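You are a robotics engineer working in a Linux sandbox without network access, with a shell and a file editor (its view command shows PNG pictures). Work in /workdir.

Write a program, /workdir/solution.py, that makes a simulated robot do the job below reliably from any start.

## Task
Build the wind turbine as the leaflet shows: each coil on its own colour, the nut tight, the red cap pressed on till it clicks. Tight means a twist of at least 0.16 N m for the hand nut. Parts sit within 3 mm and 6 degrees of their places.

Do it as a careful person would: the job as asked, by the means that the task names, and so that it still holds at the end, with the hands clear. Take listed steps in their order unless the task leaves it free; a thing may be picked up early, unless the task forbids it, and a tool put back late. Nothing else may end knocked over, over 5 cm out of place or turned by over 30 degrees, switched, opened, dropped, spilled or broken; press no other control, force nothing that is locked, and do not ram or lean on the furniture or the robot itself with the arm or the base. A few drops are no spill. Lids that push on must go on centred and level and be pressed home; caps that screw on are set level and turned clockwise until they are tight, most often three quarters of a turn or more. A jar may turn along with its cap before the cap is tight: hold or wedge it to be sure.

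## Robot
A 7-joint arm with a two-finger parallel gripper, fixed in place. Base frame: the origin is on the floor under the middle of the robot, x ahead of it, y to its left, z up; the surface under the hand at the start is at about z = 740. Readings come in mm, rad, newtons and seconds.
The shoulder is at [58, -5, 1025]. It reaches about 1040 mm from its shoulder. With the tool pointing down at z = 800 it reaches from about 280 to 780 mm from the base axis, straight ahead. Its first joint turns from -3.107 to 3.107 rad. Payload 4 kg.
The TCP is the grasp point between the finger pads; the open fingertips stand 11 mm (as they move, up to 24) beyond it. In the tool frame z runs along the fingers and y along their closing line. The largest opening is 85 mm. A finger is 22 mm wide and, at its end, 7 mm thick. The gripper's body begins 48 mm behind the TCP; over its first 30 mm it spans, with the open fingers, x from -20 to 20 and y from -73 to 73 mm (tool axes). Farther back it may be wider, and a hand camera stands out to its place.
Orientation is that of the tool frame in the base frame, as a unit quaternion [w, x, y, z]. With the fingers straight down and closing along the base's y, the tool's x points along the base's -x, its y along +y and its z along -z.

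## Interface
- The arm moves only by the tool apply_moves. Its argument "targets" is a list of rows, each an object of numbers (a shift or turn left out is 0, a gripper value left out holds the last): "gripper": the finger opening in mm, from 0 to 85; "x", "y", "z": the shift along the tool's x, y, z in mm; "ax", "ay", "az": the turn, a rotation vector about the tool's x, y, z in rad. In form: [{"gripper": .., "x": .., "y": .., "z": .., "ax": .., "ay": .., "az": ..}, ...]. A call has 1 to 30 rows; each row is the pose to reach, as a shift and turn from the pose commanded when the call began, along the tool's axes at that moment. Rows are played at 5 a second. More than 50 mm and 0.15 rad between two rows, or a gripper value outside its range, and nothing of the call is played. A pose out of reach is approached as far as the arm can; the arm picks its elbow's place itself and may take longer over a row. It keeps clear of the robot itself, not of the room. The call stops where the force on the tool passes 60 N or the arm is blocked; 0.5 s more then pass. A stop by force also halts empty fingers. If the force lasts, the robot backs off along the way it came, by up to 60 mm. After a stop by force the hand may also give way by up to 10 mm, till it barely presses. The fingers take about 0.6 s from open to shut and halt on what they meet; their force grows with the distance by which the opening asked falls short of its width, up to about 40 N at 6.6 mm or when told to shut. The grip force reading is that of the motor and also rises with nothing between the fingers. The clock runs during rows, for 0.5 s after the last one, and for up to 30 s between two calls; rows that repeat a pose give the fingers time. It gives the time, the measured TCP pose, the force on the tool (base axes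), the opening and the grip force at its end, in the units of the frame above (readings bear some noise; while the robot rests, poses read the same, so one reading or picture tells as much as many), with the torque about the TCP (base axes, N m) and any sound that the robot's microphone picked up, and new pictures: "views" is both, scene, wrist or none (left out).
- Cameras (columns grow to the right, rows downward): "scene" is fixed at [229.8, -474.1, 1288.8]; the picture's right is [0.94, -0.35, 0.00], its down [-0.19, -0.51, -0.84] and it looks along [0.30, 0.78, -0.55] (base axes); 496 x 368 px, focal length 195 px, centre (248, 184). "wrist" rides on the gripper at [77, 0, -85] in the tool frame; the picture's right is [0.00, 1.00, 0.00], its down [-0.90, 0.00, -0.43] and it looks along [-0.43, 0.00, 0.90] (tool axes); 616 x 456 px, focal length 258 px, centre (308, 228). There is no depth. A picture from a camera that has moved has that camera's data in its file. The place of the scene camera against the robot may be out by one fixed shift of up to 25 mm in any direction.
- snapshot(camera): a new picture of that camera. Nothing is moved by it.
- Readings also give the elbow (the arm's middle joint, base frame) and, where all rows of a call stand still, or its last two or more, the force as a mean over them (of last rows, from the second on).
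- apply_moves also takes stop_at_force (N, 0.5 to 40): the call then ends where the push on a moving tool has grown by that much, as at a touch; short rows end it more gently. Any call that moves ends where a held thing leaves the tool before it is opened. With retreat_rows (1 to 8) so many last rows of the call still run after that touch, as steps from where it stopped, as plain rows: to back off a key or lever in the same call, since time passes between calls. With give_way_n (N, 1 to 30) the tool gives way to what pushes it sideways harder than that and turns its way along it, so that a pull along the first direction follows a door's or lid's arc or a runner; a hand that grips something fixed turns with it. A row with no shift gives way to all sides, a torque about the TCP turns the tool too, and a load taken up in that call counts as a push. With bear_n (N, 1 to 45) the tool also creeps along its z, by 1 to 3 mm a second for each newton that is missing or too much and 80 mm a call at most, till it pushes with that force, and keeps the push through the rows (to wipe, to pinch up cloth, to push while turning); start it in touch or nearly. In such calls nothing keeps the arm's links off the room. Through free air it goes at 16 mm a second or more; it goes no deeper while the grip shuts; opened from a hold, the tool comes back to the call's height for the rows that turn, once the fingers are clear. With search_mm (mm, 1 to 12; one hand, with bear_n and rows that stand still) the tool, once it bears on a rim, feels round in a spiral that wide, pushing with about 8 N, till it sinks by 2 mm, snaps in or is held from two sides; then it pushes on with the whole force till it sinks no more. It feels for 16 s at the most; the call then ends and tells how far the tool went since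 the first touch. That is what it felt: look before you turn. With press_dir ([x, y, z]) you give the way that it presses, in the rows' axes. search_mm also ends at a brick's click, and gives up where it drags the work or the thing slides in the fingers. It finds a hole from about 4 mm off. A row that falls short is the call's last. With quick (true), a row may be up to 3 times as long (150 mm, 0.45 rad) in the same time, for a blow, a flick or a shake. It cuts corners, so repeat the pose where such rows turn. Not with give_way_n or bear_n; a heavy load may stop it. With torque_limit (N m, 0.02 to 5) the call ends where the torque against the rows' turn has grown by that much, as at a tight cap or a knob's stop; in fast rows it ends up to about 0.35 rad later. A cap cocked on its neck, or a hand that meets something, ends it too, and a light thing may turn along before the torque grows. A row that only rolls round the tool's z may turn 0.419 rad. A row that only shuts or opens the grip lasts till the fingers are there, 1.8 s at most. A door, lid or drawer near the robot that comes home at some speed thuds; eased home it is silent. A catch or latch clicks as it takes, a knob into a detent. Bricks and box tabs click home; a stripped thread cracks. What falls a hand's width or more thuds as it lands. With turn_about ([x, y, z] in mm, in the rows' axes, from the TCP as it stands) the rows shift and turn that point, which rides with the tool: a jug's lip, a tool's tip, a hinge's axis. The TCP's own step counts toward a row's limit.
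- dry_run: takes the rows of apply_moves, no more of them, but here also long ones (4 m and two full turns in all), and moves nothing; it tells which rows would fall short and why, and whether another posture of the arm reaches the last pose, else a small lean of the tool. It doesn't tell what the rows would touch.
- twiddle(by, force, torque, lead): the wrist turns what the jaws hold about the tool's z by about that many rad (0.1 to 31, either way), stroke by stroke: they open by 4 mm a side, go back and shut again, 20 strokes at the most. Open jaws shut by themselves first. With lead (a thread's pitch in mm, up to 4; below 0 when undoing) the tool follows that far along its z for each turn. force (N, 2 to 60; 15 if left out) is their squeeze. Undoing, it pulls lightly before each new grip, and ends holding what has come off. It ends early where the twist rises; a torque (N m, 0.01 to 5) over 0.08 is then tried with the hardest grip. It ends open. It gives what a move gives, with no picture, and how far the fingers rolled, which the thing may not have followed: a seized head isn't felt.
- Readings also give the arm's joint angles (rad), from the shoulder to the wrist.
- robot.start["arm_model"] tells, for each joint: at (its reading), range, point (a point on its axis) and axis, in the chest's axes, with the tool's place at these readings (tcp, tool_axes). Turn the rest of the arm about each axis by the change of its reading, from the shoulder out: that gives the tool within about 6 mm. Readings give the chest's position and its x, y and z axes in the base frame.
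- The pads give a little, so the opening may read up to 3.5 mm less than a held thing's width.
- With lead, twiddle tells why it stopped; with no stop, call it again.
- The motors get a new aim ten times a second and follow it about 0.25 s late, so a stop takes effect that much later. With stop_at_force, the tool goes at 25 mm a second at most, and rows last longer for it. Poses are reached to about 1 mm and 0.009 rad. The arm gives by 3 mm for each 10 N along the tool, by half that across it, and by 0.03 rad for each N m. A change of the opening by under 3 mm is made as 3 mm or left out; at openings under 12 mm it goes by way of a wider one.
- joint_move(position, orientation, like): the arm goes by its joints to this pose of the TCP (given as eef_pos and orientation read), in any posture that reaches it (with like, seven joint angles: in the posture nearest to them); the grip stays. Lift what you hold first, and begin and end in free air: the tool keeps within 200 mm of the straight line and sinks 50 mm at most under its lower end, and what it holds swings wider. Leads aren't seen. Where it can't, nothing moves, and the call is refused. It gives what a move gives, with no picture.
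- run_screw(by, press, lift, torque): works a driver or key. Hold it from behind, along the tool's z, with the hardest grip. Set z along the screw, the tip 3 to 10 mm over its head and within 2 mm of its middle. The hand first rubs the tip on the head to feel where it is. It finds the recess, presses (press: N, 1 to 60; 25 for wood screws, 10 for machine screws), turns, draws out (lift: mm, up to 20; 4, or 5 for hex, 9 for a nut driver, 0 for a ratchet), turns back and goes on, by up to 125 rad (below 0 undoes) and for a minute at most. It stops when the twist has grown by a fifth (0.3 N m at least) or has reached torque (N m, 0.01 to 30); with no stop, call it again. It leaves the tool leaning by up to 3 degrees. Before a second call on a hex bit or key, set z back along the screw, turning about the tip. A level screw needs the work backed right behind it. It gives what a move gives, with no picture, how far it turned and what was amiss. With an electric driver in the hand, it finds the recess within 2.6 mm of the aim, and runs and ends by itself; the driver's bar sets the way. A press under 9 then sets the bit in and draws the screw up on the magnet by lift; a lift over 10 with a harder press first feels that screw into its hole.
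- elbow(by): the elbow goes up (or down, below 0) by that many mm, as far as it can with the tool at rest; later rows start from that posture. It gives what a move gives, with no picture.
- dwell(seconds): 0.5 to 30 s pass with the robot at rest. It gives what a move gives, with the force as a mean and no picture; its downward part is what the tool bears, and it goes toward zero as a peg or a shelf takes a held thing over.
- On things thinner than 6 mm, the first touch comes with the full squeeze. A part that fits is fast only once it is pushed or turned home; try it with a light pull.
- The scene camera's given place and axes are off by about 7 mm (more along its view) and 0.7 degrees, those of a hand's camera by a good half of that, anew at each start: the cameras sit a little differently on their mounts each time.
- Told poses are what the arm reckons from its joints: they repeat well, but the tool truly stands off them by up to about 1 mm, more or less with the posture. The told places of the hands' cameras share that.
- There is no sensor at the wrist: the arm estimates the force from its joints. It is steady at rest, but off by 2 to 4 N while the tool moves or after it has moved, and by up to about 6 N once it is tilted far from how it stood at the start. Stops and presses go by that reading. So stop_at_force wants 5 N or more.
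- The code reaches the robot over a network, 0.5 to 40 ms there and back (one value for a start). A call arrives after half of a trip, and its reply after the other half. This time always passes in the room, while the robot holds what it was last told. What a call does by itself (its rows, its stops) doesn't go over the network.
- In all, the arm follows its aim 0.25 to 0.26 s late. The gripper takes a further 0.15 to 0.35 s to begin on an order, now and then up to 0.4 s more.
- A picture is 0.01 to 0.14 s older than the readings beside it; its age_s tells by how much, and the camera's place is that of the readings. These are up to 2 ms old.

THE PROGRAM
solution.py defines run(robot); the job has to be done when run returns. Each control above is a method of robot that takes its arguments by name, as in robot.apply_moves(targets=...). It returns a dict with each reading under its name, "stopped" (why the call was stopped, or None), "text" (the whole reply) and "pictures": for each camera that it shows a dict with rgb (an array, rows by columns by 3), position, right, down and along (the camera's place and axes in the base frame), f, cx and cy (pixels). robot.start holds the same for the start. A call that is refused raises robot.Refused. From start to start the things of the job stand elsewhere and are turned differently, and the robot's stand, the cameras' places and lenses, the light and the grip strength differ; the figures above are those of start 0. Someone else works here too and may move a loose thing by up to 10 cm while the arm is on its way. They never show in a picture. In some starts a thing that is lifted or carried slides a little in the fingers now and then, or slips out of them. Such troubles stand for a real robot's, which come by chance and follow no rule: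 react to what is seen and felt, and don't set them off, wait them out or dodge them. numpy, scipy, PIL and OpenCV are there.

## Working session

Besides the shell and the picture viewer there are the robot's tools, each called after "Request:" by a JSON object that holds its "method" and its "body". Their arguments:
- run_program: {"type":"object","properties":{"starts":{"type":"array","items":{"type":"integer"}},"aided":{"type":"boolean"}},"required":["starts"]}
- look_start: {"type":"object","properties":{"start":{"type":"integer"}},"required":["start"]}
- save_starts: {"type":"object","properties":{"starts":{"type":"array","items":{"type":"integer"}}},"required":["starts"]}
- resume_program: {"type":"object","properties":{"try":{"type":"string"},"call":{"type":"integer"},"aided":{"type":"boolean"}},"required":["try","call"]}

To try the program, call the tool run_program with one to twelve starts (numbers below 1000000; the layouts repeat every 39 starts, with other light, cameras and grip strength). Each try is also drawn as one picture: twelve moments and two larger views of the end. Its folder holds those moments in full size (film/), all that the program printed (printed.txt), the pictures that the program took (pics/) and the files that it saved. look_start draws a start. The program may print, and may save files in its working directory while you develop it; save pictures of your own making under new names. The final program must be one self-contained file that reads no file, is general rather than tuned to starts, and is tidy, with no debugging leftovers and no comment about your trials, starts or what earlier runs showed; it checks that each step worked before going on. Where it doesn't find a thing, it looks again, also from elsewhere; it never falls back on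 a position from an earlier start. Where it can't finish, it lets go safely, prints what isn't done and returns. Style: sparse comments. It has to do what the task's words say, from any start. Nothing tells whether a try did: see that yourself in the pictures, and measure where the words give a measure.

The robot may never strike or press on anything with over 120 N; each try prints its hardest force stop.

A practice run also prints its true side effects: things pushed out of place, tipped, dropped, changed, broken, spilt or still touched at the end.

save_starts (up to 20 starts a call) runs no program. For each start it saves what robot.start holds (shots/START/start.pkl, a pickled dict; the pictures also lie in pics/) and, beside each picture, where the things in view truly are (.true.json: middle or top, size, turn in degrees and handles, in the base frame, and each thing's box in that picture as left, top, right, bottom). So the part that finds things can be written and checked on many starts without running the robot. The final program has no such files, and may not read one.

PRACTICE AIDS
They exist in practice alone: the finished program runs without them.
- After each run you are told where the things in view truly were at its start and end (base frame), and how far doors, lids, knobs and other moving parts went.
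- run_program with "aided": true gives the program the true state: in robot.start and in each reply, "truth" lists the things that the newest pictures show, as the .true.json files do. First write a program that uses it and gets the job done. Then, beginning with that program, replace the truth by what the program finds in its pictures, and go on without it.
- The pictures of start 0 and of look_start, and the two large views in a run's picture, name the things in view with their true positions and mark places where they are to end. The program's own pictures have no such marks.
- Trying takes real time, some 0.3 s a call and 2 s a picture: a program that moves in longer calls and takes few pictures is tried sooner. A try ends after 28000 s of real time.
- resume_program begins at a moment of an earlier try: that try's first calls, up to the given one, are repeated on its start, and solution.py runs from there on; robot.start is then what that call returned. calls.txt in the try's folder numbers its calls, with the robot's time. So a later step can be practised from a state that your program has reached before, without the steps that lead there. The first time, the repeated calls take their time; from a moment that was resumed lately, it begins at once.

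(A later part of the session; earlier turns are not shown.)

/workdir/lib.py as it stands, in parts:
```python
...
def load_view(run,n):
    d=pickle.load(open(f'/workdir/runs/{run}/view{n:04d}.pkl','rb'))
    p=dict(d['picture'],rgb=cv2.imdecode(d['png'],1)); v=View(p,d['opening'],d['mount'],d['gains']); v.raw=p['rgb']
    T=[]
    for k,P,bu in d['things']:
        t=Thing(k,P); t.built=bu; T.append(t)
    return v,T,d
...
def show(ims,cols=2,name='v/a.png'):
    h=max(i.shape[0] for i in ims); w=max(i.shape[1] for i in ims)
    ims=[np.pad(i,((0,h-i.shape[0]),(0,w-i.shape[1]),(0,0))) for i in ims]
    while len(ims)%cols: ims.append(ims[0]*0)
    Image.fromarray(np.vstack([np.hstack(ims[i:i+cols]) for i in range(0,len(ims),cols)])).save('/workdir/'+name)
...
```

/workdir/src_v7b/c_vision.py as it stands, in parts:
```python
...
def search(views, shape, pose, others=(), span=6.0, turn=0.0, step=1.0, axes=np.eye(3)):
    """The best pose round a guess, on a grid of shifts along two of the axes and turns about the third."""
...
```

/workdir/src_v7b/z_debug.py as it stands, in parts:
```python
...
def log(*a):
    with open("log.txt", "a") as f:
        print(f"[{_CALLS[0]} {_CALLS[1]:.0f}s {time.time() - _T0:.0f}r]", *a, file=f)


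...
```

View /workdir/v/a.png

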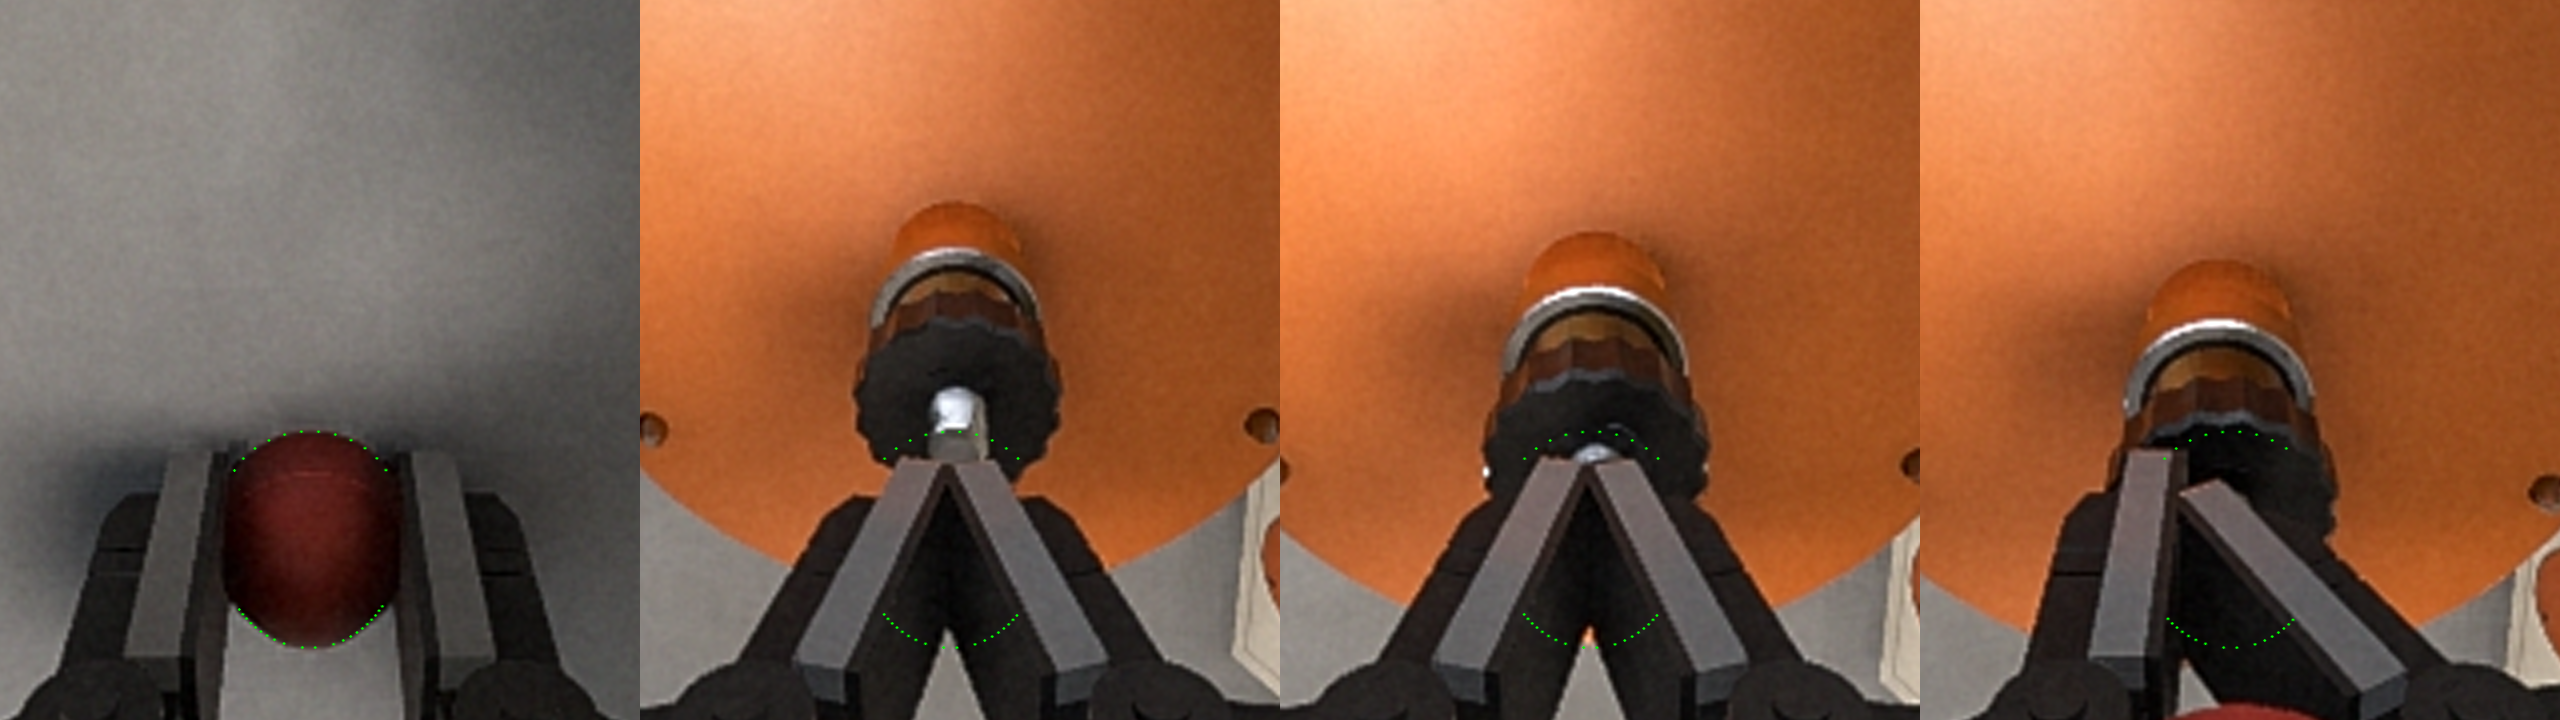

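```bash
cd /workdir && cat > t45.py <<'E'
from lib import *
ims=[]
for n in (668,671,682,696):
    v,T,d=load_view('039_start92',n)
    ims.append(v.raw)
show(ims,2)
E
OMP_NUM_THREADS=1 python3 t45.py; grep -E "^(667|668|669|670|671|673) " runs/039_start92/replies.txt | cut -c1-520; cat src/e_plan.py | sed -n 1,140p
```

```text
667 apply_moves {'targets': 3} clock: 1436.5 | eef_pos: [438.3, -339.9, 765.5] | orientation: [0.0, 1.0, -0.001, 0.001] | ft_force: [3.2, -0.1, -1.7] | mean force: [3.15, -0.19, -1.62] | wrist_torque: [0.01, 0.52, -0.01] | grip_width: 21.6 | grip_force: 24.0 | joint angles: [-0.724, 0.81, 0.017, 1.628, -0.021, 0.702, 0.75] | elbow: [285.1, -205.9, 1314.9] | joints allow a turn about the tool's z of: [4.712, -3.142] | chest position: [0.0, -0.1, 1024.9] | chest axes: [[1.0, 0.0, 0.0], [0.0, 1.0, 0.0], [0.0, 0.0, 1.0
668 apply_moves {'targets': 1, 'views': 'wrist'} clock: 1437.2 | eef_pos: [438.3, -339.9, 765.5] | orientation: [0.0, 1.0, -0.001, 0.001] | ft_force: [3.2, -0.2, -1.6] | mean force: [3.14, -0.13, -1.66] | wrist_torque: [0.01, 0.51, -0.03] | grip_width: 21.6 | grip_force: 23.3 | joint angles: [-0.724, 0.81, 0.017, 1.628, -0.021, 0.702, 0.75] | elbow: [285.1, -205.9, 1314.9] | joints allow a turn about the tool's z of: [4.712, -3.142] | chest position: [0.0, -0.1, 1024.9] | chest axes: [[1.0, 0.0, 0.0], [0.0, 1.0, 0.
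669 apply_moves {'targets': 5} clock: 1438.8 | eef_pos: [438.4, -340.0, 847.8] | orientation: [0.0, 1.0, -0.001, 0.001] | ft_force: [0.8, -0.5, -1.1] | wrist_torque: [0.17, -0.04, -0.13] | grip_width: 21.6 | grip_force: 23.7 | joint angles: [-0.724, 0.674, 0.017, 1.571, -0.016, 0.895, 0.745] | elbow: [253.0, -178.0, 1353.9] | joints allow a turn about the tool's z of: [4.538, -3.142] | chest position: [0.0, -0.1, 1024.9] | chest axes: [[1.0, 0.0, 0.0], [0.0, 1.0, 0.0], [0.0, 0.0, 1.0]]
670 apply_moves {'targets': 20} clock: 1443.4 | eef_pos: [695.5, 67.4, 1023.8] | orientation: [0.001, 0.7, 0.714, 0.001] | ft_force: [-0.5, -1.4, 1.2] | wrist_torque: [0.32, 0.12, 0.02] | grip_width: 19.5 | grip_force: 12.0 | joint angles: [0.026, 0.909, -0.319, 0.531, 0.253, 1.719, 1.403] | elbow: [390.9, 3.1, 1285.0] | joints allow a turn about the tool's z of: [4.712, -1.745] | chest position: [0.0, -0.1, 1024.9] | chest axes: [[1.0, 0.0, 0.0], [0.0, 1.0, 0.0], [0.0, 0.0, 1.0]]
671 apply_moves {'targets': 1, 'views': 'wrist'} clock: 1444.2 | eef_pos: [695.5, 67.3, 1024.1] | orientation: [0.001, 0.7, 0.714, 0.001] | ft_force: [-0.4, -1.0, 1.4] | mean force: [-0.38, -1.12, 1.46] | wrist_torque: [0.21, 0.07, -0.09] | grip_width: 19.5 | grip_force: 11.3 | joint angles: [0.026, 0.909, -0.319, 0.532, 0.253, 1.717, 1.403] | elbow: [390.9, 3.1, 1285.0] | joints allow a turn about the tool's z of: [4.712, -1.745] | chest position: [0.0, -0.1, 1024.9] | chest axes: [[1.0, 0.0, 0.0], [0.0, 1.0, 0.0]
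673 apply_moves {'targets': 7, 'stop_at_force': 8} clock: 1447.1 | eef_pos: [695.8, 67.8, 1009.3] | orientation: [0.001, 0.7, 0.714, 0.001] | ft_force: [0.3, -1.3, 0.4] | wrist_torque: [0.17, 0.08, -0.19] | grip_width: 19.5 | grip_force: 11.7 | joint angles: [0.019, 0.904, -0.321, 0.59, 0.251, 1.667, 1.395] | elbow: [390.1, 0.1, 1286.0] | joints allow a turn about the tool's z of: [4.712, -1.745] | chest position: [0.0, -0.1, 1024.9] | chest axes: [[1.0, 0.0, 0.0], [0.0, 1.0, 0.0], [0.0, 0.0, 1.0]] | stopped in row
# ---------------------------------------------------------------- planning

FAR, CRUISE, SHAFT_REACH = 30.0, 82.0, 645.0
LEANS = {"scoop": (0, 18, -18), "nut": (0,), "cap": (0,), "bush": (0, 35),
         **{c + " coil": (0, 18, -18, 35, -35) for c in COLOURS}}
ANY_LEAN = (0, -18, 35, -35, -48, -60)
Grasp = namedtuple("Grasp", "hold width opening cost")
Plan = namedtuple("Plan", "part grasp tool seat")
Shove = namedtuple("Shove", "tool shift opening")


class Seat(namedtuple("Seat", "kind parent offset")):
    """A place for a part: on a built part or, without a parent, on the table."""

    @property
    def pose(self):
        return self.parent.pose @ self.offset if self.parent else self.offset

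    @property
    def on_shaft(self):
        return bool(self.parent) and gap(self.offset[:3, 3], (0, 0)) < 1


def pinch(at, yaw, lean, height, width, past=None):
    """The tool pose whose pads close on the upright line through a point, their lowest corner at a height."""
    R, side = attitude(yaw, lean), 1 if lean >= 0 else -1
    offset = 11 - 7.5 * min(abs(lean) / (35 * DEG), 1.3) if past is None else 22 * np.cos(lean) - past
    return frame(at + polar(side * offset, yaw, height) - R @ [side * 11, 0, tip_length(width)], R)


def grasps(kind, leans=None):
    """The ways to hold a part, in its own frame and leaving out symmetric twins."""
    shape, found = SHAPES[kind], []
    for lean in np.array(leans or LEANS.get(kind, (35,))) * DEG:
        if kind == "scoop":
            for a, flip in itertools.product(np.arange(54, 127, 12) * DEG, (-1, 1)):
                hold = pinch(polar(SCOOP_ARC - 1.3, a), a + flip * np.pi / 2, lean, 36, 7)
                found.append(Grasp(hold, 6 + 5 * abs(np.sin(lean)), 22, 25 * abs(lean) + 3 * abs(a - np.pi / 2)))
        elif kind.endswith("disc"):
            # The pads have to come down between the inner pegs.
            ways = [(a, 0, 0) for a in range(0, 120, 15)] if shape.pegs is None else \
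                [(0, 0, 0), (-6, 0, 2), (6, 0, 2), (60, -1.3, 0)]
            for turn, shift, cost in ways if abs(lean) > 30 * DEG else ():
                yaw = turn * DEG + (shape.pegs or 0)
                hold = pinch(polar(shift, yaw), yaw + np.pi * (lean < 0), lean, shape.thickness + 5.5, 26)
                found.append(Grasp(hold, 26, 40, cost + 12 * abs(lean)))
        else:
            width = 2 * shape.radius
            found.append(Grasp(pinch(np.zeros(3), 0.0, lean, 2.5, width), width, width + 14, 12 * abs(lean)))
    return found


def side_grasps(kind):
    """The ways to hold a part that lies on its side, with the pads just clear of what it lies on."""
    radius = SHAPES[kind].radius
    width, height, past, yaws = (66.6, 28, 4.6, (-90, 90)) if kind == "scoop" else \
        (2 * radius, 1.5, min(radius - 1.8, 12), (0,))
    return [Grasp(pinch(np.zeros(3), yaw * DEG, side * lean * DEG, height, width, past), width, width + 15,
                  abs(lean - 55) / 8) for lean in (55, 45, 65, 35, 75, 90) for side in (1, -1) for yaw in yaws]


def all_grasps(part):
    fallen = tilt_of(part.pose) > FALLEN and part.shape.radius < 80
    return (side_grasps(part.kind) if fallen else []) + grasps(part.kind, ANY_LEAN)


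def twins(shape, pose):
    """The poses in which a part looks the same; of a round part, one has its y level."""
    if not shape.period:
        pose = pose @ flat([0, 0, 0], np.arctan2(pose[2, 1], pose[2, 0]))
    poses = [pose]
    if tilt_of(pose) > FALLEN and shape.fallen is not shape:
        poses.append(pose @ frame(UP * shape.height, rot([np.pi, 0, 0])))
    return np.array([p @ flat([0, 0, 0], a) for p in poses for a in np.arange(0, 6.28, shape.period or 10 * DEG)])


def backed(poses):
    """Tool poses drawn back along the fingers till these are clear of the shaft."""
    return poses @ frame([0, 0, -70 if np.max(abs(heading(poses)[1])) > 0.3 else -42])


def lowest(poses, spheres):
    return (poses[:, 2, 3, None] + poses[:, 2, :3] @ spheres[:, :3].T - spheres[:, 3]).min(1)


def cylinder_gaps(points, cylinders):
    side = np.linalg.norm(points[:, None, :2] - cylinders[:, :2], axis=-1) - cylinders[:, 2]
    above = np.maximum(points[:, 2:] - cylinders[:, 4], cylinders[:, 3] - points[:, 2:])
    return (np.hypot(side.clip(0), above.clip(0)) + np.maximum(side, above).clip(None, 0)).min(1)


def to_state(T):
    """A tool pose as radius, azimuth, height, yaw from the azimuth and lean."""
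    p, (yaw, lean) = T[..., :3, 3], heading(T)
    radius = np.linalg.norm((p - SHOULDER)[..., :2], axis=-1)
    return np.stack([radius, azimuth(p), p[..., 2], wrap(yaw - azimuth(p)), lean], -1)


def to_poses(states):
    radius, az, z, yaw, lean = states.T
    poses = np.tile(np.eye(4), (len(states), 1, 1))
    poses[:, :3, 3], poses[:, :3, :3] = polar(radius, az, z) + [SHOULDER[0], 0, 0], attitude(yaw + az, lean)
    return poses


def rows_between(a, b):
    radius, az, z, yaw, lean = np.moveaxis(b - a, -1, 0)
    length = np.sqrt(radius ** 2 + z ** 2 + (np.maximum(a[..., 0], b[..., 0]) * az) ** 2)
    return np.maximum(length / 36, np.hypot(az + yaw, lean) / 0.125)


def between(a, b, density=1):
    n = int(rows_between(a, b) * density) + 1
    return a + (b - a) * (np.arange(1, n + 1) / n)[:, None]


def connect(start, goal, advance, table):
    """Grows a tree of free moves from either state till they meet; advance tells how far a move gets."""
    rng, trees = np.random.default_rng(0), ([[start]], [[goal]])
    low, high = np.minimum(start, goal), np.maximum(start, goal)
    low = [340, low[1] - 0.3, table + 110, low[3] - 0.4, -0.4]
    high = [700, high[1] + 0.3, table + 380, high[3] + 0.4, 0.6]

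    def grow(tree, target):
        branch = tree[rows_between(np.array([b[-1] for b in tree]), target).argmin()]
        tip = advance(branch[-1], target)
        if tip is not branch[-1]:
            tree.append(branch := branch + [tip])
        return branch

    for k in range(2500):
        tree, other = trees[k % 2], trees[1 - k % 2]
        if k < 6:
            target = tree[0][0] + [0, 0, 60 * (k // 2), 0, 0]
        elif rng.random() < 0.5:
            target = rng.uniform(low, high)
        else:
            target = tree[rng.integers(len(tree))][-1] + rng.normal(0, [50, 0.1, 40, 0.2, 0.12])
        branch = grow(tree, target)
        meeting = grow(other, branch[-1])
```

View /workdir/v/a.png

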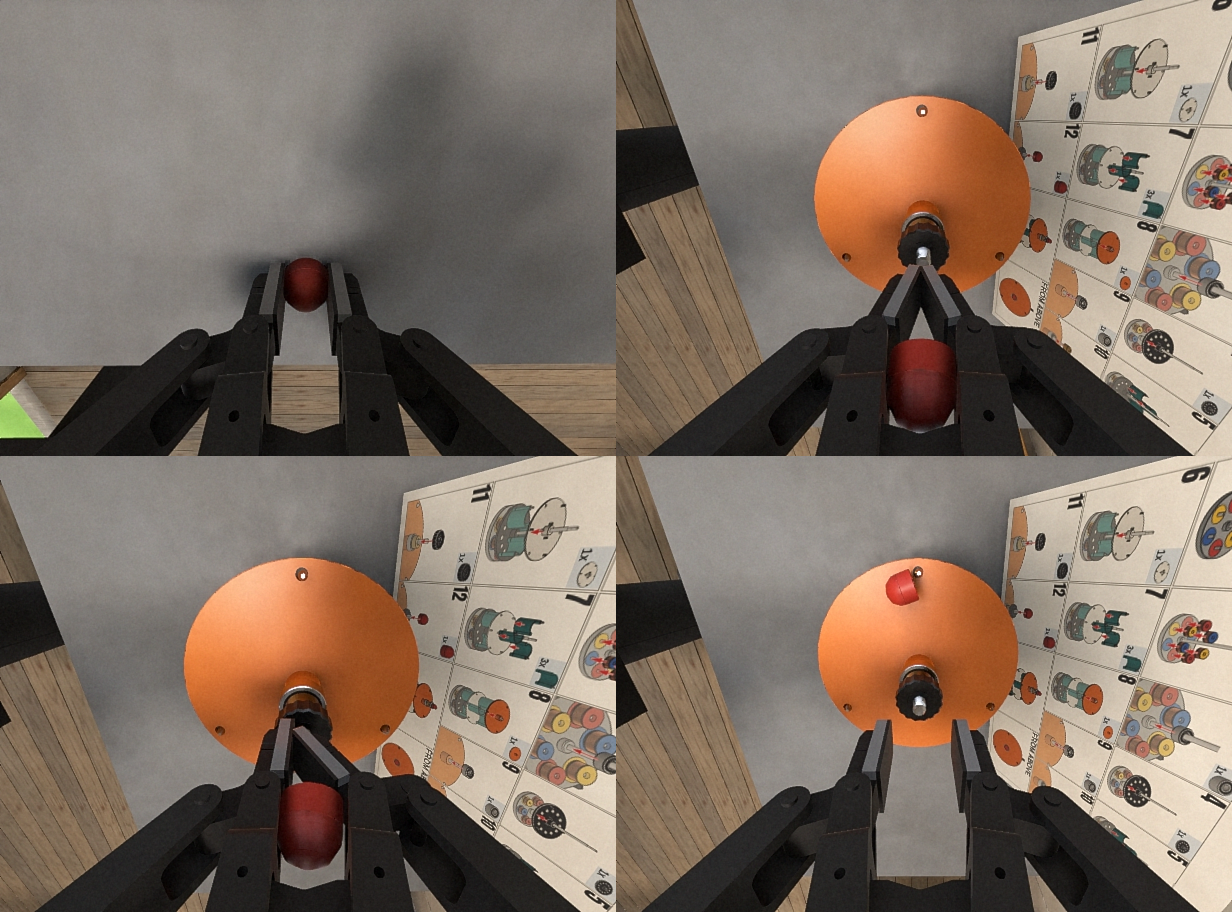

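```bash
cd /workdir && cat > t46.py <<'E'
import glob,re,collections
rows=[]
for f in sorted(glob.glob('runs/0[23]*/log.txt')):
    kind=None;g=None
    for l in open(f):
        m=re.search(r'\] plan (\S+( coil| disc)?)',l)
        if m: kind=m[1]
        m=re.search(r'   grip ([\d.]+)',l)
        if m: g=float(m[1])
        m=re.search(r'^\[(\d+) .*   hold \[.*\] ([\d.]+) (\d+) ([\d.]+)',l)
        if m and g: rows.append((kind,float(m[2]),int(m[3]),float(m[4])-g,f[5:-8],int(m[1])))
import numpy as np
by=collections.defaultdict(list)
for r in rows: by[r[0]].append(r)
for k,v in by.items():
    q=np.array([r[1] for r in v]); d=np.array([r[3] for r in v]); c=np.array([r[2] for r in v])
    print(k,len(v),'q pct',np.percentile(q,[0,1,5,50]).round(2),'count min',c.min(),'dopen',np.percentile(d,[0,1,50,99,100]).round(1))
print()
for r in rows:
    if r[1]<0.25 or abs(r[3])>1.0: print(r[0],r[1],r[2],round(r[3],1),r[4],r[5])
E
python3 t46.py | head -100
```

```text
yellow coil 240 q pct [0.44 0.53 0.59 0.75] count min 27 dopen [-0.4 -0.4  0.   0.   0. ]
blue coil 246 q pct [0.17 0.55 0.61 0.77] count min 29 dopen [-0.3  0.   0.   0.   0. ]
scoop 730 q pct [0.11 0.42 0.56 0.84] count min 49 dopen [-0.5 -0.4  0.   0.   0. ]
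cap 178 q pct [0.   0.   0.34 0.77] count min 21 dopen [-2.4 -2.1  0.   0.   0. ]
red coil 244 q pct [0.25 0.48 0.54 0.69] count min 29 dopen [-0.6 -0.4  0.   0.   0. ]
bearing 226 q pct [0.   0.68 0.73 0.88] count min 6 dopen [-0.6 -0.6  0.   0.   0. ]
magnet disc 124 q pct [0.71 0.73 0.76 0.85] count min 124 dopen [0. 0. 0. 0. 0.]
pegged disc 128 q pct [0.31 0.41 0.63 0.76] count min 105 dopen [-0.3 -0.2  0.   0.   0. ]
nut 186 q pct [0.21 0.33 0.43 0.71] count min 14 dopen [-0.9 -0.8  0.   0.   0. ]
bush 122 q pct [0.25 0.25 0.31 0.45] count min 34 dopen [-0.7 -0.6  0.   0.   0. ]
cover disc 110 q pct [0.61 0.64 0.68 0.77] count min 109 dopen [0. 0. 0. 0. 0.]

blue coil 0.17 29 0.0 023_start18 99
scoop 0.11 78 0.0 023_start43 364
scoop 0.11 76 0.0 023_start43 367
bearing 0.0 6 0.0 033_start172 322
bearing 0.0 6 0.0 033_start172 325
scoop 0.14 76 0.0 034_start82 341
nut 0.23 35 0.0 034_start87 437
nut 0.21 35 0.0 036_start87 360
cap 0.0 28 -2.1 039_start92 671
cap 0.0 28 -2.1 039_start92 674
cap 0.0 28 -2.1 039_start92 676
cap 0.0 25 -2.4 039_start92 682
```

```bash
cd /workdir && sed -n 140,470p src/e_plan.py
```

```text
        meeting = grow(other, branch[-1])
        if meeting[-1] is branch[-1]:
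            return (branch + meeting[-2::-1])[::-1 if k % 2 else 1]
    raise Trouble("there is no free way for the arm")


def shorten(path, advance):
    """Cuts a path's corners where the way is free; each corner costs a pause."""
    def cost(p):
        return sum(rows_between(a, b) + 3 for a, b in zip(p, p[1:]))

    rng, tried = np.random.default_rng(0), set()
    for _ in range(90):
        if len(path) < 3:
            break
        i, j = np.sort(rng.choice(len(path) - 1, 2, replace=False))
        s, t = rng.uniform(-1, 1, 2).clip(0)
        a, b = path[i] + s * (path[i + 1] - path[i]), path[j + 1] + t * (path[j] - path[j + 1])
        trial = path[:i + 1] + [a] * int(s > 0) + [b] * int(t > 0) + path[j + 1:]
        if cost(trial) < cost(path) - 1 and (*a, *b) not in tried:
            tried.add((*a, *b))
            path = trial if advance(a, b) is b else path
    return path


class Bench:
    """What stands on the table, and the ways round it."""

    def __init__(self, table):
        self.table, self.things, self.ever_bare = table, [], np.zeros(CELLS, bool)
        self.set_clutter(np.zeros((0, 3)), self.ever_bare)

    def set_clutter(self, tops, bare):
        columns = [tops[tops[:, 2] - d > self.table] - UP * d for d in range(0, 270, 30)]
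        self.clutter, self.bare = cKDTree(np.vstack(columns + [[0, 0, 0]])), bare
        self.ever_bare |= bare

    def loose(self, kind=None):
        return [t for t in self.things if not t.built and kind in (None, t.kind)]

    def stack(self):
        return [t for t in self.things if t.built]

    def plate(self):
        """The topmost of the base and the built discs."""
        return [t for t in self.stack() if t.shape.radius > 80][-1]

    def besides(self, *things):
        return [t for t in self.things if t not in things]

    @staticmethod
    def missing(things):
        return {kind: n - sum(t.kind == kind for t in things) for kind, n in KIT.items()}

    def add_to_stack(self, part):
        part.built = True
        self.things = self.besides(part) + [part]

    def move_stack(self, change):
        for thing in self.stack():
            thing.pose = change @ thing.pose

    def open_seats(self):
        """The seats that the leaflet's current step still has to fill."""
        stack, plate = self.stack(), self.plate()
        base, missing = stack[0], self.missing(stack)

        def vacant(seats):
            return [s for s in seats if not any(
                t.kind == s.kind and np.linalg.norm(t.at - s.pose[:3, 3]) < 10 for t in stack)]

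        for colour in COLOURS:
            if missing[colour + " coil"]:
                return vacant([Seat(colour + " coil", base, flat(seat_offset(k)))
                               for k in range(6) if COLOURS[k % 3] == colour])
        if missing["bearing"] == 2:
            return [Seat("bearing", base, flat(UP * 28))]
        if plate is base:
            return [Seat("magnet disc", base, flat(UP * 40, -90 * DEG))]
        if missing["cover disc"]:
            pegs, top = plate.shape.pegs, plate.shape.thickness
            scoops = vacant([Seat("scoop", plate, flat(polar(49, a + pegs, top), a + pegs)) for a in THIRDS])
            above = "pegged disc" if missing["pegged disc"] else "cover disc"
            return scoops or [Seat(above, plate, flat(UP * (top + SCOOP_HEIGHT), pegs))]
        return [Seat(kind, plate, flat(UP * height))
                for kind, height in (("bearing", 23), ("bush", 35), ("nut", 47), ("cap", 63)) if missing[kind]][:1]

    def clearance(self, poses, spheres, things):
        """The least gap round the arm at each pose; far below 0 where the pose is out of reach."""
        p, R = poses[:, :3, 3], poses[:, :3, :3]
        _, room, elbow, wrist = posture(p, R)
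        ok, result = room >= -0.03, np.full(len(poses), -99.0)
        if not ok.any():
            return result
        forearm = wrist[:, None] + (elbow - wrist)[:, None] * np.linspace(0.15, 1, 6)[:, None]
        centres = np.concatenate([p[:, None] + spheres[:, :3] @ R.transpose(0, 2, 1), forearm], 1)[ok]
        radii = np.broadcast_to(np.r_[spheres[:, 3], [52] * 6], centres.shape[:2])
        low = centres[..., 2] - radii
        gaps = np.minimum(low - self.table + np.where(radii < 8, 14, 0), FAR)
        for thing in things:
            radius, height, slant = thing.shape.radius, thing.shape.height, thing.slant
            near = low < thing.at[2] + height + slant * radius + FAR
            near &= np.linalg.norm(centres[..., :2] - thing.at[:2], axis=-1) - radii < radius + slant * height + FAR
            if near.any():
                gaps[near] = np.minimum(gaps[near], cylinder_gaps(centres[near], thing.cylinders()) - radii[near])
        distance = self.clutter.query(centres, distance_upper_bound=90)[0]
        result[ok] = np.minimum(gaps, distance - radii - 6).min(1)
        return result

    def worst(self, stages, spheres, things):
        """The least clearance over several stages, each an array with a pose for every option."""
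        level = abs(stages[0][:, 2, 1]) < 0.36
        least = FAR * (level & (lowest(stages[0], spheres) > self.table - 0.5))
        for poses in stages:
            alive = least > 0
            if alive.any():
                least[alive] = np.minimum(least[alive], self.clearance(poses[alive], spheres, things))
        return least

    def route(self, start, goal, spheres, things):
        """Tool poses, a row each, that lead from start to goal clear of everything and above the parts."""
        ends = np.array([start, goal])
        slack, floors = np.minimum(self.clearance(ends, spheres, things) - 1, 5), lowest(ends, spheres) - 1

        def free(poses):
            away = np.linalg.norm(poses[:, None, :2, 3] - ends[:, :2, 3], axis=-1)
            ok = lowest(poses, spheres) >= np.minimum((floors + away).min(1), self.table + CRUISE - 6)
            ok &= posture(poses[:, :3, 3], poses[:, :3, :3])[1] > -0.02
            return ok & (self.clearance(poses, spheres, things) >= np.minimum((slack + 0.25 * away).min(1), 16))

        def advance(a, b):
            states = between(a, b, 3)
            for k in range(0, len(states), 12):
                ok = free(to_poses(states[k:k + 12]))
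                if not ok.all():
                    return states[k + ok.argmin() - 1] if k + ok.argmin() else a
            return b

        path = shorten(connect(*to_state(ends), advance, self.table), advance)
        rows = [s for a, b in zip(path, path[1:]) for s in [*between(a, b), b, b]]
        return list(to_poses(np.array(rows))[:-3]) + [goal]

    def rate(self, stages, opening, things):
        """A cost for each option: low with room to spare, infinite without."""
        clear = self.worst(stages, hand_spheres(opening), things)
        room = np.min([posture(poses[:, :3, 3], poses[:, :3, :3])[1] for poses in stages], 0)
        cost = 30 / (1 + clear.clip(0, 14)) + 14 * (0.45 - room).clip(0) + 20 * abs(stages[0][:, 2, 1])
        return np.where((clear > 1) & (room > 0), cost, np.inf)

    def rate_picks(self, tools, grasp, things):
        arrival = to_poses(to_state(raised(tools, CRUISE)))
        return self.rate([tools, arrival] + [raised(tools, d) for d in (15, 35, 58)], grasp.opening, things)

    def pickable(self, part, things):
        poses = twins(part.shape, part.pose)
        return any((self.rate_picks(poses @ g.hold, g, things) < 16).any() for g in all_grasps(part))

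    def hemmed_in(self, kind, pose):
        """Whether the finished turbine would keep the hand from a part that stands there."""
        base = self.things[0]
        tower = [base] + [Thing("cover disc", raised(base.pose, z)) for z in range(40, 174, 19)]
        return gap(pose[:3, 3], base.at) < 330 and not self.pickable(Thing(kind, pose), tower)

    def entry_height(self, seat):
        """How far over its seat a part has to be to come in from the side."""
        return self.things[0].at[2] + SHAFT_TOP + 10 - seat.pose[2, 3] if seat.on_shaft else 24.0

    def rate_places(self, seats, hold, grasp, part):
        """The seats in all their equivalent turns, the tool's pose at each, and their costs."""
        seats = [seat._replace(offset=o) for seat in seats for o in twins(SHAPES[seat.kind], seat.offset)]
        tools, height = np.array([seat.pose @ hold for seat in seats]), self.entry_height(seats[0])
        stages = [raised(tools, d) for d in np.linspace(0, height, 2 + int(height / 40))]
        if seats[0].on_shaft:
            others = [t for t in self.loose() if t is not part]
            return seats, tools, self.rate(stages + [backed(tools)], grasp.opening, others)
        return seats, tools, self.rate(stages + [raised(tools, 50)], grasp.width + 8, self.besides(part))

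    def plan(self, parts, seats, ways=None):
        """The part, grasp and seat that leave the most room, with a short way between them; or None."""
        best, least = None, np.inf
        for grasp, part in itertools.product(sorted(ways or grasps(seats[0].kind), key=lambda g: g.cost), parts):
            if grasp.cost > least:
                break
            tools = twins(part.shape, part.pose) @ grasp.hold
            pick_costs = grasp.cost + self.rate_picks(tools, grasp, self.besides(part))
            if pick_costs.min() < least:
                places, ends, costs = self.rate_places(seats, grasp.hold, grasp, part)
                costs = costs + pick_costs[:, None] + 0.06 * rows_between(to_state(tools)[:, None], to_state(ends))
                i, j = np.unravel_index(costs.argmin(), costs.shape)
                if costs[i, j] < least:
                    best, least = Plan(part, grasp, tools[i], places[j]), costs[i, j]
        log("plan", seats[0].kind, len(ways or ()), round(least, 1), best and [round(heading(T)[1] / DEG) for T in (best.tool, best.seat.pose @ best.grasp.hold)])  #dbg
        return best

    def plan_move(self, part, seats):
        """A plan that takes a part to one of some seats on the table, with any grasp."""
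        return self.plan([part], seats, all_grasps(part)) if seats else None

    def free_seats(self, part):
        """Places on the bare table within easy reach, the roomiest first."""
        edge = distance_transform_edt(self.bare)[::8, ::8].ravel() * CELL
        spots = CORNER + 8 * CELL * np.argwhere(np.ones_like(self.bare[::8, ::8]))
        room, reach = edge - 10, np.linalg.norm(spots - SHOULDER[:2], axis=1)
        for thing in self.besides(part):
            room = np.minimum(room, np.linalg.norm(spots - thing.at[:2], axis=1) - thing.shape.radius)
        room -= part.shape.radius
        merit = np.minimum(room, 60) - 0.4 * (abs(reach - 520) - 90).clip(0)
        merit -= 0.02 * np.linalg.norm(spots - part.at[:2], axis=1)
        merit[room < 12] = -np.inf
        best = []
        while len(best) < 8 and np.isfinite(merit.max()):
            best.append(spots[merit.argmax()])
            merit[np.linalg.norm(spots - best[-1], axis=1) < 60] = -np.inf
        return [Seat(part.kind, None, flat(np.r_[spot, self.table], a))
                for spot in best for a in np.arange(0, part.shape.period or 0.1, 30 * DEG)]

    def plan_handover(self, parts, seats):
        """A plan that sets one of the parts down where it can be taken with a grasp that suits a seat."""
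        for part in sorted(parts, key=lambda t: gap(t.at, SHOULDER)):
            fitting = [g for g in grasps(part.kind) if np.isfinite(self.rate_places(seats, g.hold, g, part)[2]).any()]
            spots = self.free_seats(part)
            if not (fitting and spots):
                continue
            poses = np.array([twins(part.shape, spot.pose) for spot in spots]).reshape(-1, 4, 4)
            costs = np.min([g.cost + self.rate_picks(poses @ g.hold, g, self.besides(part)) for g in fitting], 0)
            costs = costs.reshape(len(spots), -1).min(1)
            good = [spot for spot, cost in zip(spots, costs) if cost < costs.min() + 3]
            if plan := self.plan_move(part, good):
                return plan
        return None

    def plan_clearing(self, points):
        """A plan that takes the loose part nearest to the points out of the way."""
        def distance(p):
            return min(gap(p, point) for point in points)

        for part in sorted(self.loose(), key=lambda t: distance(t.at) - t.shape.radius)[:5]:
            spots = [s for s in self.free_seats(part) if distance(s.pose[:3, 3]) > distance(part.at) + 60]
            if distance(part.at) > 1 and (plan := self.plan_move(part, spots)):
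                return plan
        return None

    def plan_ahead(self, seats):
        """A plan that uses or moves a part while the stack is still low enough to get at it; or None."""
        for part in self.loose() if len(self.stack()) > 7 else ():
            if self.hemmed_in(part.kind, part.pose):
                spots = [s for s in self.free_seats(part) if not self.hemmed_in(s.kind, s.pose)]
                plan = self.plan([part], seats) if part.kind == seats[0].kind else None
                if plan := plan or self.plan_move(part, spots):
                    return plan
        return None

    def plan_rescue(self, part):
        """A plan that stands a fallen part up on the table or, failing that, lays it where this can be done."""
        seats = self.free_seats(part)
        plan = self.plan_move(part, seats)
        if plan or not seats or tilt_of(part.pose) < FALLEN or part.shape.radius > 80:
            return plan
        lying = np.array([shifted(pose, seat.pose[:3, 3]) for seat in seats if not yaw_of(seat.pose)
                          for pose in resting(part.kind, (90, -90))])
        costs = np.min([self.rate_picks(lying @ flat([0, 0, 0], np.pi / 2 * (part.kind != "scoop")) @ g.hold, g,
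                                        self.besides(part)) for g in side_grasps(part.kind) if g.cost < 1], 0)
        return self.plan_move(part, [Seat(part.kind, None, pose) for pose in lying[costs < costs.min() + 1]])

    def free_shifts(self, lengths, sides, reach):
        """The shifts of the stack that keep it clear of the rest and within a reach from the shoulder."""
        base, edge = self.things[0], distance_transform_edt(self.bare) * CELL

        def room(p):
            return edge[tuple(((p[:2] - CORNER) / CELL).astype(int))]

        for length, side in itertools.product(lengths, sides):
            shift = -polar(length, azimuth(base.at) + side * DEG)
            way = base.at + shift * np.linspace(0.2, 1, 5)[:, None]
            clear = all(gap(p, t.at) > min(93 + t.shape.radius, gap(base.at, t.at)) for t in self.loose() for p in way)
            if clear and 450 < gap(way[-1], SHOULDER) < reach and room(way[-1]) > min(room(base.at), 130):
                yield shift

    def plan_shove(self, tools, shift, opening):
        """The roomiest of some tool poses from which to shift the stack; or None."""
        way = [np.array([shifted(tool, shift * k) for tool in tools]) for k in np.linspace(0, 1, 5)]
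        costs = self.rate(way + [backed(way[0]), backed(way[-1])], 30, self.loose())
        return Shove(tools[costs.argmin()], shift, opening) if np.isfinite(costs.min()) else None

    def plan_pull(self):
        """A low grip on the shaft that draws it within reach, since the nut and the cap need the hand upright."""
        tools = np.array([pinch(self.things[0].at, yaw, 35 * DEG, 36, 10) for yaw in np.arange(0, 6.28, 10 * DEG)])
        for shift in self.free_shifts(range(10, 160, 5), (0, 15, -15, 30, -30, 45, -45), SHAFT_REACH - 10):
            if plan := self.plan_shove(tools, shift, 0):
                return plan
        return None

    def plan_push(self, parts):
        """Fingertips on the base's rim, beside its stub, that push the stack away from a part that it hems in."""
        base = self.things[0]

        def frees(part, shift):
            stack = [Thing(t.kind, shifted(t.pose, shift)) for t in self.stack()]
            return self.pickable(part, stack + [t for t in self.loose() if t is not part])

        for part in (t for t in parts if 85 < gap(t.middle, base.at) < 330 and not frees(t, 0)):
            for shift in self.free_shifts(range(40, 200, 20), sorted(range(-180, 180, 5), key=abs), SHAFT_REACH + 3):
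                yaw = np.arctan2(-shift[1], -shift[0])
                tool = pinch(base.at + polar(88, yaw), yaw, 30 * DEG, 2.5, 30, past=0)
                plan = abs(wrap(yaw - yaw_of(base.pose))) > 0.5 and self.plan_shove(tool[None], shift, 30)
                if plan and frees(part, shift) and frees(part, shift - 15 * unit(shift)):
                    return plan
        return None

    def next_plan(self, seats):
        """A plan that fills one of the seats, or does what is needed first."""
        kind, base = seats[0].kind, self.things[0]
        for part in self.loose():
            if (part.slant > 0.02 or part.at[2] > self.table + 3) and (plan := self.plan_rescue(part)):
                return plan
        parts = self.loose(kind)
        if not parts:
            raise Trouble(f"no {kind} was found")
        if gap(base.at, SHOULDER) > SHAFT_REACH and len(self.stack()) <= 7:
            plan = self.plan_pull() or (self.plan(parts, seats) if kind != "bearing" else None) \
                or self.plan_clearing([base.at - polar(90, azimuth(base.at))])
        else:
            plan = self.plan_ahead(seats) or self.plan(parts, seats)
        plan = plan or self.plan_handover(parts, seats) or self.plan_push(parts) \
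            or self.plan_clearing([t.at for t in parts] + [seat.pose[:3, 3] for seat in seats])
        if plan is None:
            raise Trouble(f"there is no way to bring a {kind} to its place")
        return plan
```

```bash
cd /workdir && awk '/^\[715 /{f=1} f' runs/039_start92/log.txt | grep -v "travel\|  pic " | cut -c1-170 | head -90; cat src/c3_stray.py
```

```text
[715 1518s 1218r]    track cover disc [0.25, -0.1, 0.21, 0.0, 0.0, -0.18] 1.0 93
[715 1518s 1221r] SURVEY missing {'cap': 1}
[715 1518s 1221r]    placed cap [0.2, -0.2, 0.07, 0.0, 0.0, 0.0] 0.04 149
[715 1518s 1326r] SUSPECT cap [681.27 132.17 929.18] 90
[725 1568s 1363r]    stray cap free 0.58 [681.72 132.78 928.82] 92 -> 0.54 [681.64 132.76 929.18] 90 515
[725 1568s 1363r] SUSPECT cap [812. 200. 751.] 90
[725 1568s 1363r] SUSPECT cap [759.27   2.17 929.18] 90
[725 1568s 1363r] SUSPECT cap [814. 150. 751.] 90
[725 1568s 1363r] SUSPECT cap [773.27 116.17 929.18] 90
[725 1568s 1363r] CHECKPOINT before cap
[725 1568s 1363r] plan cap 18 inf None
[725 1568s 1363r] plan cap 18 inf None
[725 1568s 1363r] plan cap 0 inf None
[725 1568s 1364r] plan cap 18 inf None
[725 1568s 1364r] TROUBLE there is no way to bring a cap to its place 
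[745 1610s 1392r]    track cover disc [-0.0, -0.07, -0.44, 0.0, 0.0, -0.0] 0.79 208
[747 1614s 1395r]    track cover disc [0.21, 0.01, 0.3, 0.0, 0.0, 0.29] 1.0 92
[747 1614s 1399r] SURVEY missing {'cap': 1}
[747 1614s 1399r]    placed cap [0.0, 0.0, 0.0, 0.0, 0.0, 0.0] 0.0 44
[747 1614s 1519r] SUSPECT cap [681.48 132.11 929.03] 90
[757 1663s 1553r]    stray cap free 0.55 [681.87 132.87 928.59] 93 -> 0.52 [681.83 132.86 929.03] 90 514
[757 1663s 1553r] SUSPECT cap [812. 212. 751.] 90
[757 1663s 1553r] SUSPECT cap [783.48 106.11 929.03] 90
[757 1663s 1553r] SUSPECT cap [814. 154. 751.] 90
[757 1663s 1553r] SUSPECT cap [783.48  24.11 929.03] 90
[757 1663s 1553r] CHECKPOINT before cap
[757 1663s 1553r] plan cap 18 inf None
[757 1663s 1554r] plan cap 18 inf None
[757 1663s 1554r] plan cap 0 inf None
[757 1663s 1554r] plan cap 18 inf None
[757 1663s 1554r] TROUBLE there is no way to bring a cap to its place 
[787 1718s 1592r]    track cover disc [-0.09, 0.05, -0.05, 0.0, 0.0, 0.0] 0.87 214
[789 1721s 1594r]    track cover disc [-0.18, 0.14, 0.22, 0.0, 0.0, -0.16] 1.0 87
[789 1721s 1599r] SURVEY missing {'cap': 1}
[789 1721s 1599r]    placed cap [0.0, 0.0, 0.0, 0.0, 0.0, 0.0] 0.0 142
[789 1721s 1734r] SUSPECT cap [798. 106. 751.] 90
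[793 1760s 1755r]    stray cap free 0.29 [810.72 112.22 764.27] 62 -> 0.17 [811.33 110.47 751.  ] 90 192
[793 1760s 1755r] SUSPECT cap [681.21 132.31 929.21] 90
[804 1783s 1776r]    stray cap free 0.52 [681.89 132.64 928.71] 92 -> 0.48 [681.73 132.58 929.21] 90 515
[804 1783s 1776r] SUSPECT cap [812. 212. 751.] 90
[813 1812s 1799r]    stray cap free 0.3 [812.21 201.3  758.94] 68 -> 0.17 [813.21 199.31 751.  ] 90 401
[813 1812s 1799r] SUSPECT cap [814. 154. 751.] 90
[823 1843s 1821r]    stray cap free 0.53 [817.34 149.14 760.85] 60 -> 0.53 [817.34 149.14 760.85] 60 390
[823 1843s 1821r] SUSPECT cap [781.21 -21.69 929.21] 90
[823 1843s 1822r] CHECKPOINT before cap
[823 1843s 1822r] plan cap 18 inf None
[823 1843s 1823r] plan cap 18 inf None
[823 1843s 1823r] plan cap 0 inf None
[823 1843s 1823r] plan cap 18 inf None
[823 1843s 1823r] plan cap 0 inf None
[823 1843s 1824r] plan cap 18 inf None
[823 1843s 1825r] TROUBLE there is no way to bring a cap to its place 
[842 1891s 1857r]    track cover disc [-0.24, 0.08, -0.08, 0.0, 0.0, 0.0] 0.84 179
[844 1895s 1860r]    track cover disc [0.26, -0.29, 0.07, 0.0, 0.0, 0.23] 1.0 94
[844 1895s 1862r] SURVEY missing {'cap': 1}
[844 1895s 1862r]    placed cap [0.37, -0.09, 0.07, 0.0, 0.0, 0.0] 0.05 149
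[844 1895s 1963r] SUSPECT cap [681.23 132.09 929.19] 90
[854 1944s 1998r]    stray cap free 0.6 [681.74 132.74 928.51] 93 -> 0.55 [681.62 132.71 929.19] 90 513
[854 1944s 1998r] SUSPECT cap [812. 200. 751.] 90
[854 1944s 1998r] SUSPECT cap [822. 142. 751.] 90
[854 1944s 1998r] SUSPECT cap [773.23 116.09 929.19] 90
[854 1944s 1998r] SUSPECT cap [769.23 -21.91 929.19] 90
[854 1944s 1999r] CHECKPOINT before cap
[854 1944s 1999r] plan cap 18 inf None
[854 1944s 1999r] plan cap 18 inf None
[854 1944s 1999r] plan cap 0 inf None
[854 1944s 2000r] plan cap 18 inf None
[854 1944s 2000r] TROUBLE there is no way to bring a cap to its place 
[874 1987s 2027r]    track cover disc [0.08, 0.23, -0.26, 0.0, 0.0, -0.0] 0.78 206
[876 1992s 2030r]    track cover disc [0.13, -0.26, 0.08, 0.0, 0.0, -0.83] 1.0 85
[876 1992s 2033r] SURVEY missing {'cap': 1}
[876 1992s 2033r]    placed cap [0.0, 0.0, 0.0, 0.0, 0.0, 0.0] 0.0 44
[876 1992s 2154r] SUSPECT cap [681.44 132.07 929.01] 90
[886 2041s 2183r]    stray cap free 0.59 [681.69 132.88 928.48] 92 -> 0.55 [681.54 132.9  929.01] 90 515
[886 2041s 2183r] SUSPECT cap [812. 202. 751.] 90
[886 2041s 2183r] SUSPECT cap [820. 144. 751.] 90
[886 2041s 2183r] SUSPECT cap [783.44  24.07 929.01] 90
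[886 2041s 2183r] SUSPECT cap [824. -34. 751.] 90
[886 2041s 2184r] CHECKPOINT before cap
[886 2041s 2184r] plan cap 18 20.5 [35, -55]
[888 2050s 2188r]    sight cap [-0.13, -0.6, 0.0, -0.0, -0.0, -0.3] 0.39 78
[890 2053s 2190r]    sight cap [-0.43, 0.18, 0.0, 0.0, 0.0, 1.19] 0.36 139
[892 2057s 2203r]    grip 21.6 23.5 [-1.   1.4 -0.3]
[893 2058s 2208r]    taken [0.58, 0.04, 0.15, 0.01, 0.0, 0.01] 0.3 23
[896 2065s 2219r]    hold [1.18, 0.03, -0.84, -0.0, -0.0, -0.0] 0.74 21 21.6 SLID
[896 2065s 2219r] CHECKPOINT over the seat of cap
[898 2068s 2221r]    down 1.78 [ 0.8 -1.7  2.8] [0.52, 0.21, 1.82, 0.2, -0.08, -0.07]
[899 2069s 2222r]    hold [0.51, 0.03, -0.36, -0.0, 0.0, 0.0] 0.67 21 21.6 
[902 2073s 2225r]    placed cap [0.48, -0.49, -0.21, 0.0, 0.0, 0.0] 1.0 42
[902 2073s 2225r] CHECKPOINT before cap
# ---------------------------------------------------------------- finding a part that has fallen

def grid(*ticks):
    return np.array(list(itertools.product(*ticks)), float)


def resting(kind, tilts, turns=24):
    """Poses of a part at these tilts, with its middle over the origin and its lowest point level with that."""
    poses = []
    for tilt in tilts:
        pose = frame([0, 0, 0], rot([tilt * DEG, 0, 0])) @ frame(-UP * SHAPES[kind].height / 2)
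        pose = raised(pose, -Thing(kind, pose).bottom)
        count = turns if abs(tilt) == 90 else 24 if tilt or kind == "scoop" else 1
        poses += [flat([0, 0, 0], k * 15 * DEG) @ pose for k in range(count)]
    return poses


def scan(views, kind, tilts, points, others, width):
    """For each resting pose, its best merit over the points and the pose at that point; the best come first."""
    centre, found = points.mean(0), []
    for pose in resting(kind, tilts, 24 if kind == "cap" else 12):
        score, count = agreement(views, SHAPES[kind], shifted(pose, centre), others, points - centre, width)
        found.append((score.max() / (count + 30), shifted(pose, points[score.argmax()])))
    return sorted(found, key=lambda f: -f[0])


def suspects(chart, kind, things, bare, near):
    """Things on the table or on a plate that may be the part; first those that look it, and are near a point."""
    shape, found = SHAPES[kind], []
    tilts = (0, 90) if shape.radius < 20 else (0, 90, -90) if kind == "scoop" else (0, 7)
    ticks = np.arange(-30, 30, 2 if shape.radius < 20 else 3)
    plates = [t for t in things if t.shape.radius > 80]
    plates = [t for t in plates if not t.built] + [t for t in plates if t.built][-1:]
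    tiles = [*(np.r_[CORNER + 30, chart.table] + 60 * grid(range(15), range(26), [0])),
             *(t.at + d for t in plates for d in grid((-60, 0, 60), (-60, 0, 60), [t.shape.thickness]))]
    for centre in tiles:
        points = centre + grid(ticks, ticks, [0])
        free = bare[tuple(((points[:, :2] - CORNER) / CELL).astype(int).clip(0, np.array(CELLS) - 1).T)]
        for t in things:
            if -30 < centre[2] - t.at[2] < (4 if t.shape.radius > 80 else t.shape.height - 11):
                free &= np.linalg.norm((points - t.middle)[:, :2], axis=1) > t.shape.radius
        if free.any() and (views := chart.best_views(centre)):
            merit, pose = scan(views, kind, tilts, points[free], [t for t in things if t.built], 1.3)[0]
            found.append((merit - min(gap(centre, near) / 2500, 0.15), Thing(kind, pose)))
    ranked = [thing for _, thing in sorted(found, key=lambda f: -f[0])]
    return [t for k, t in enumerate(ranked[:20]) if all(gap(t.middle, u.middle) > shape.radius for u in ranked[:k])]


def settled(part, levels):
    """The pose of a part if it stood or lay flat on the nearest of some levels."""
    tilt, middle = tilt_of(part.pose), part.middle
    line = unit(np.cross(UP, part.pose[:3, 2]))
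    pose = frame(middle, rot(line * -wrap(tilt, np.pi / 2))) @ frame(-middle) @ part.pose
    bottom = Thing(part.kind, pose).bottom
    return raised(pose, min(levels - bottom, key=abs))


def fit_stray(views, guess, others, table):
    """Fits a part that may lie, lean or stand on something, near a guess."""
    kind, shape, fits = guess.kind, guess.shape, []
    tilts = {"scoop": (0, 20, -20, 75, -75, 90, -90), "cap": (0, 25, 65, 90, 135, 170)}.get(
        kind, (0, 25, 45, 65, 90) if shape.radius < 20 else (0, 5, 10))
    points = np.r_[guess.middle[:2], guess.bottom] + grid(range(-10, 11, 2), range(-10, 11, 2), range(-8, 17, 4))
    for pose in [guess.pose] + [pose for _, pose in scan(views, kind, tilts, points, others, 2.2)[:5]]:
        for reaches in ((5, 3.5), (2.5, 1.5)):
            if kind.endswith("disc"):
                pose = search(views, shape, pose, others, 0, 60 * DEG, axes=pose[:3, :3])
            fit = refine(views, shape, pose, others, (5, 5, 5, 0.3, 0.3, 0.3), reaches, pose[:3, :3])
            pose = fit.pose
        fits.append(fit)
    free = max(fits, key=lambda f: f.quality - (Thing(kind, f.pose).bottom < table - 3))
    levels = np.array([table] + [t.at[2] + t.shape.thickness for t in others
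                                 if t.shape.radius > 80 and gap(t.at, guess.middle) < 95])
    fit = better(refine(views, shape, settled(Thing(kind, free.pose), levels), others), free)
    log("   stray", kind, "free", round(free.quality, 2), Thing(kind, free.pose).middle, round(tilt_of(free.pose) / DEG), "->", round(fit.quality, 2), Thing(kind, fit.pose).middle, round(tilt_of(fit.pose) / DEG), fit.count)  #dbg
    return fit._replace(pose=find_pegs(views, kind, fit.pose))
```

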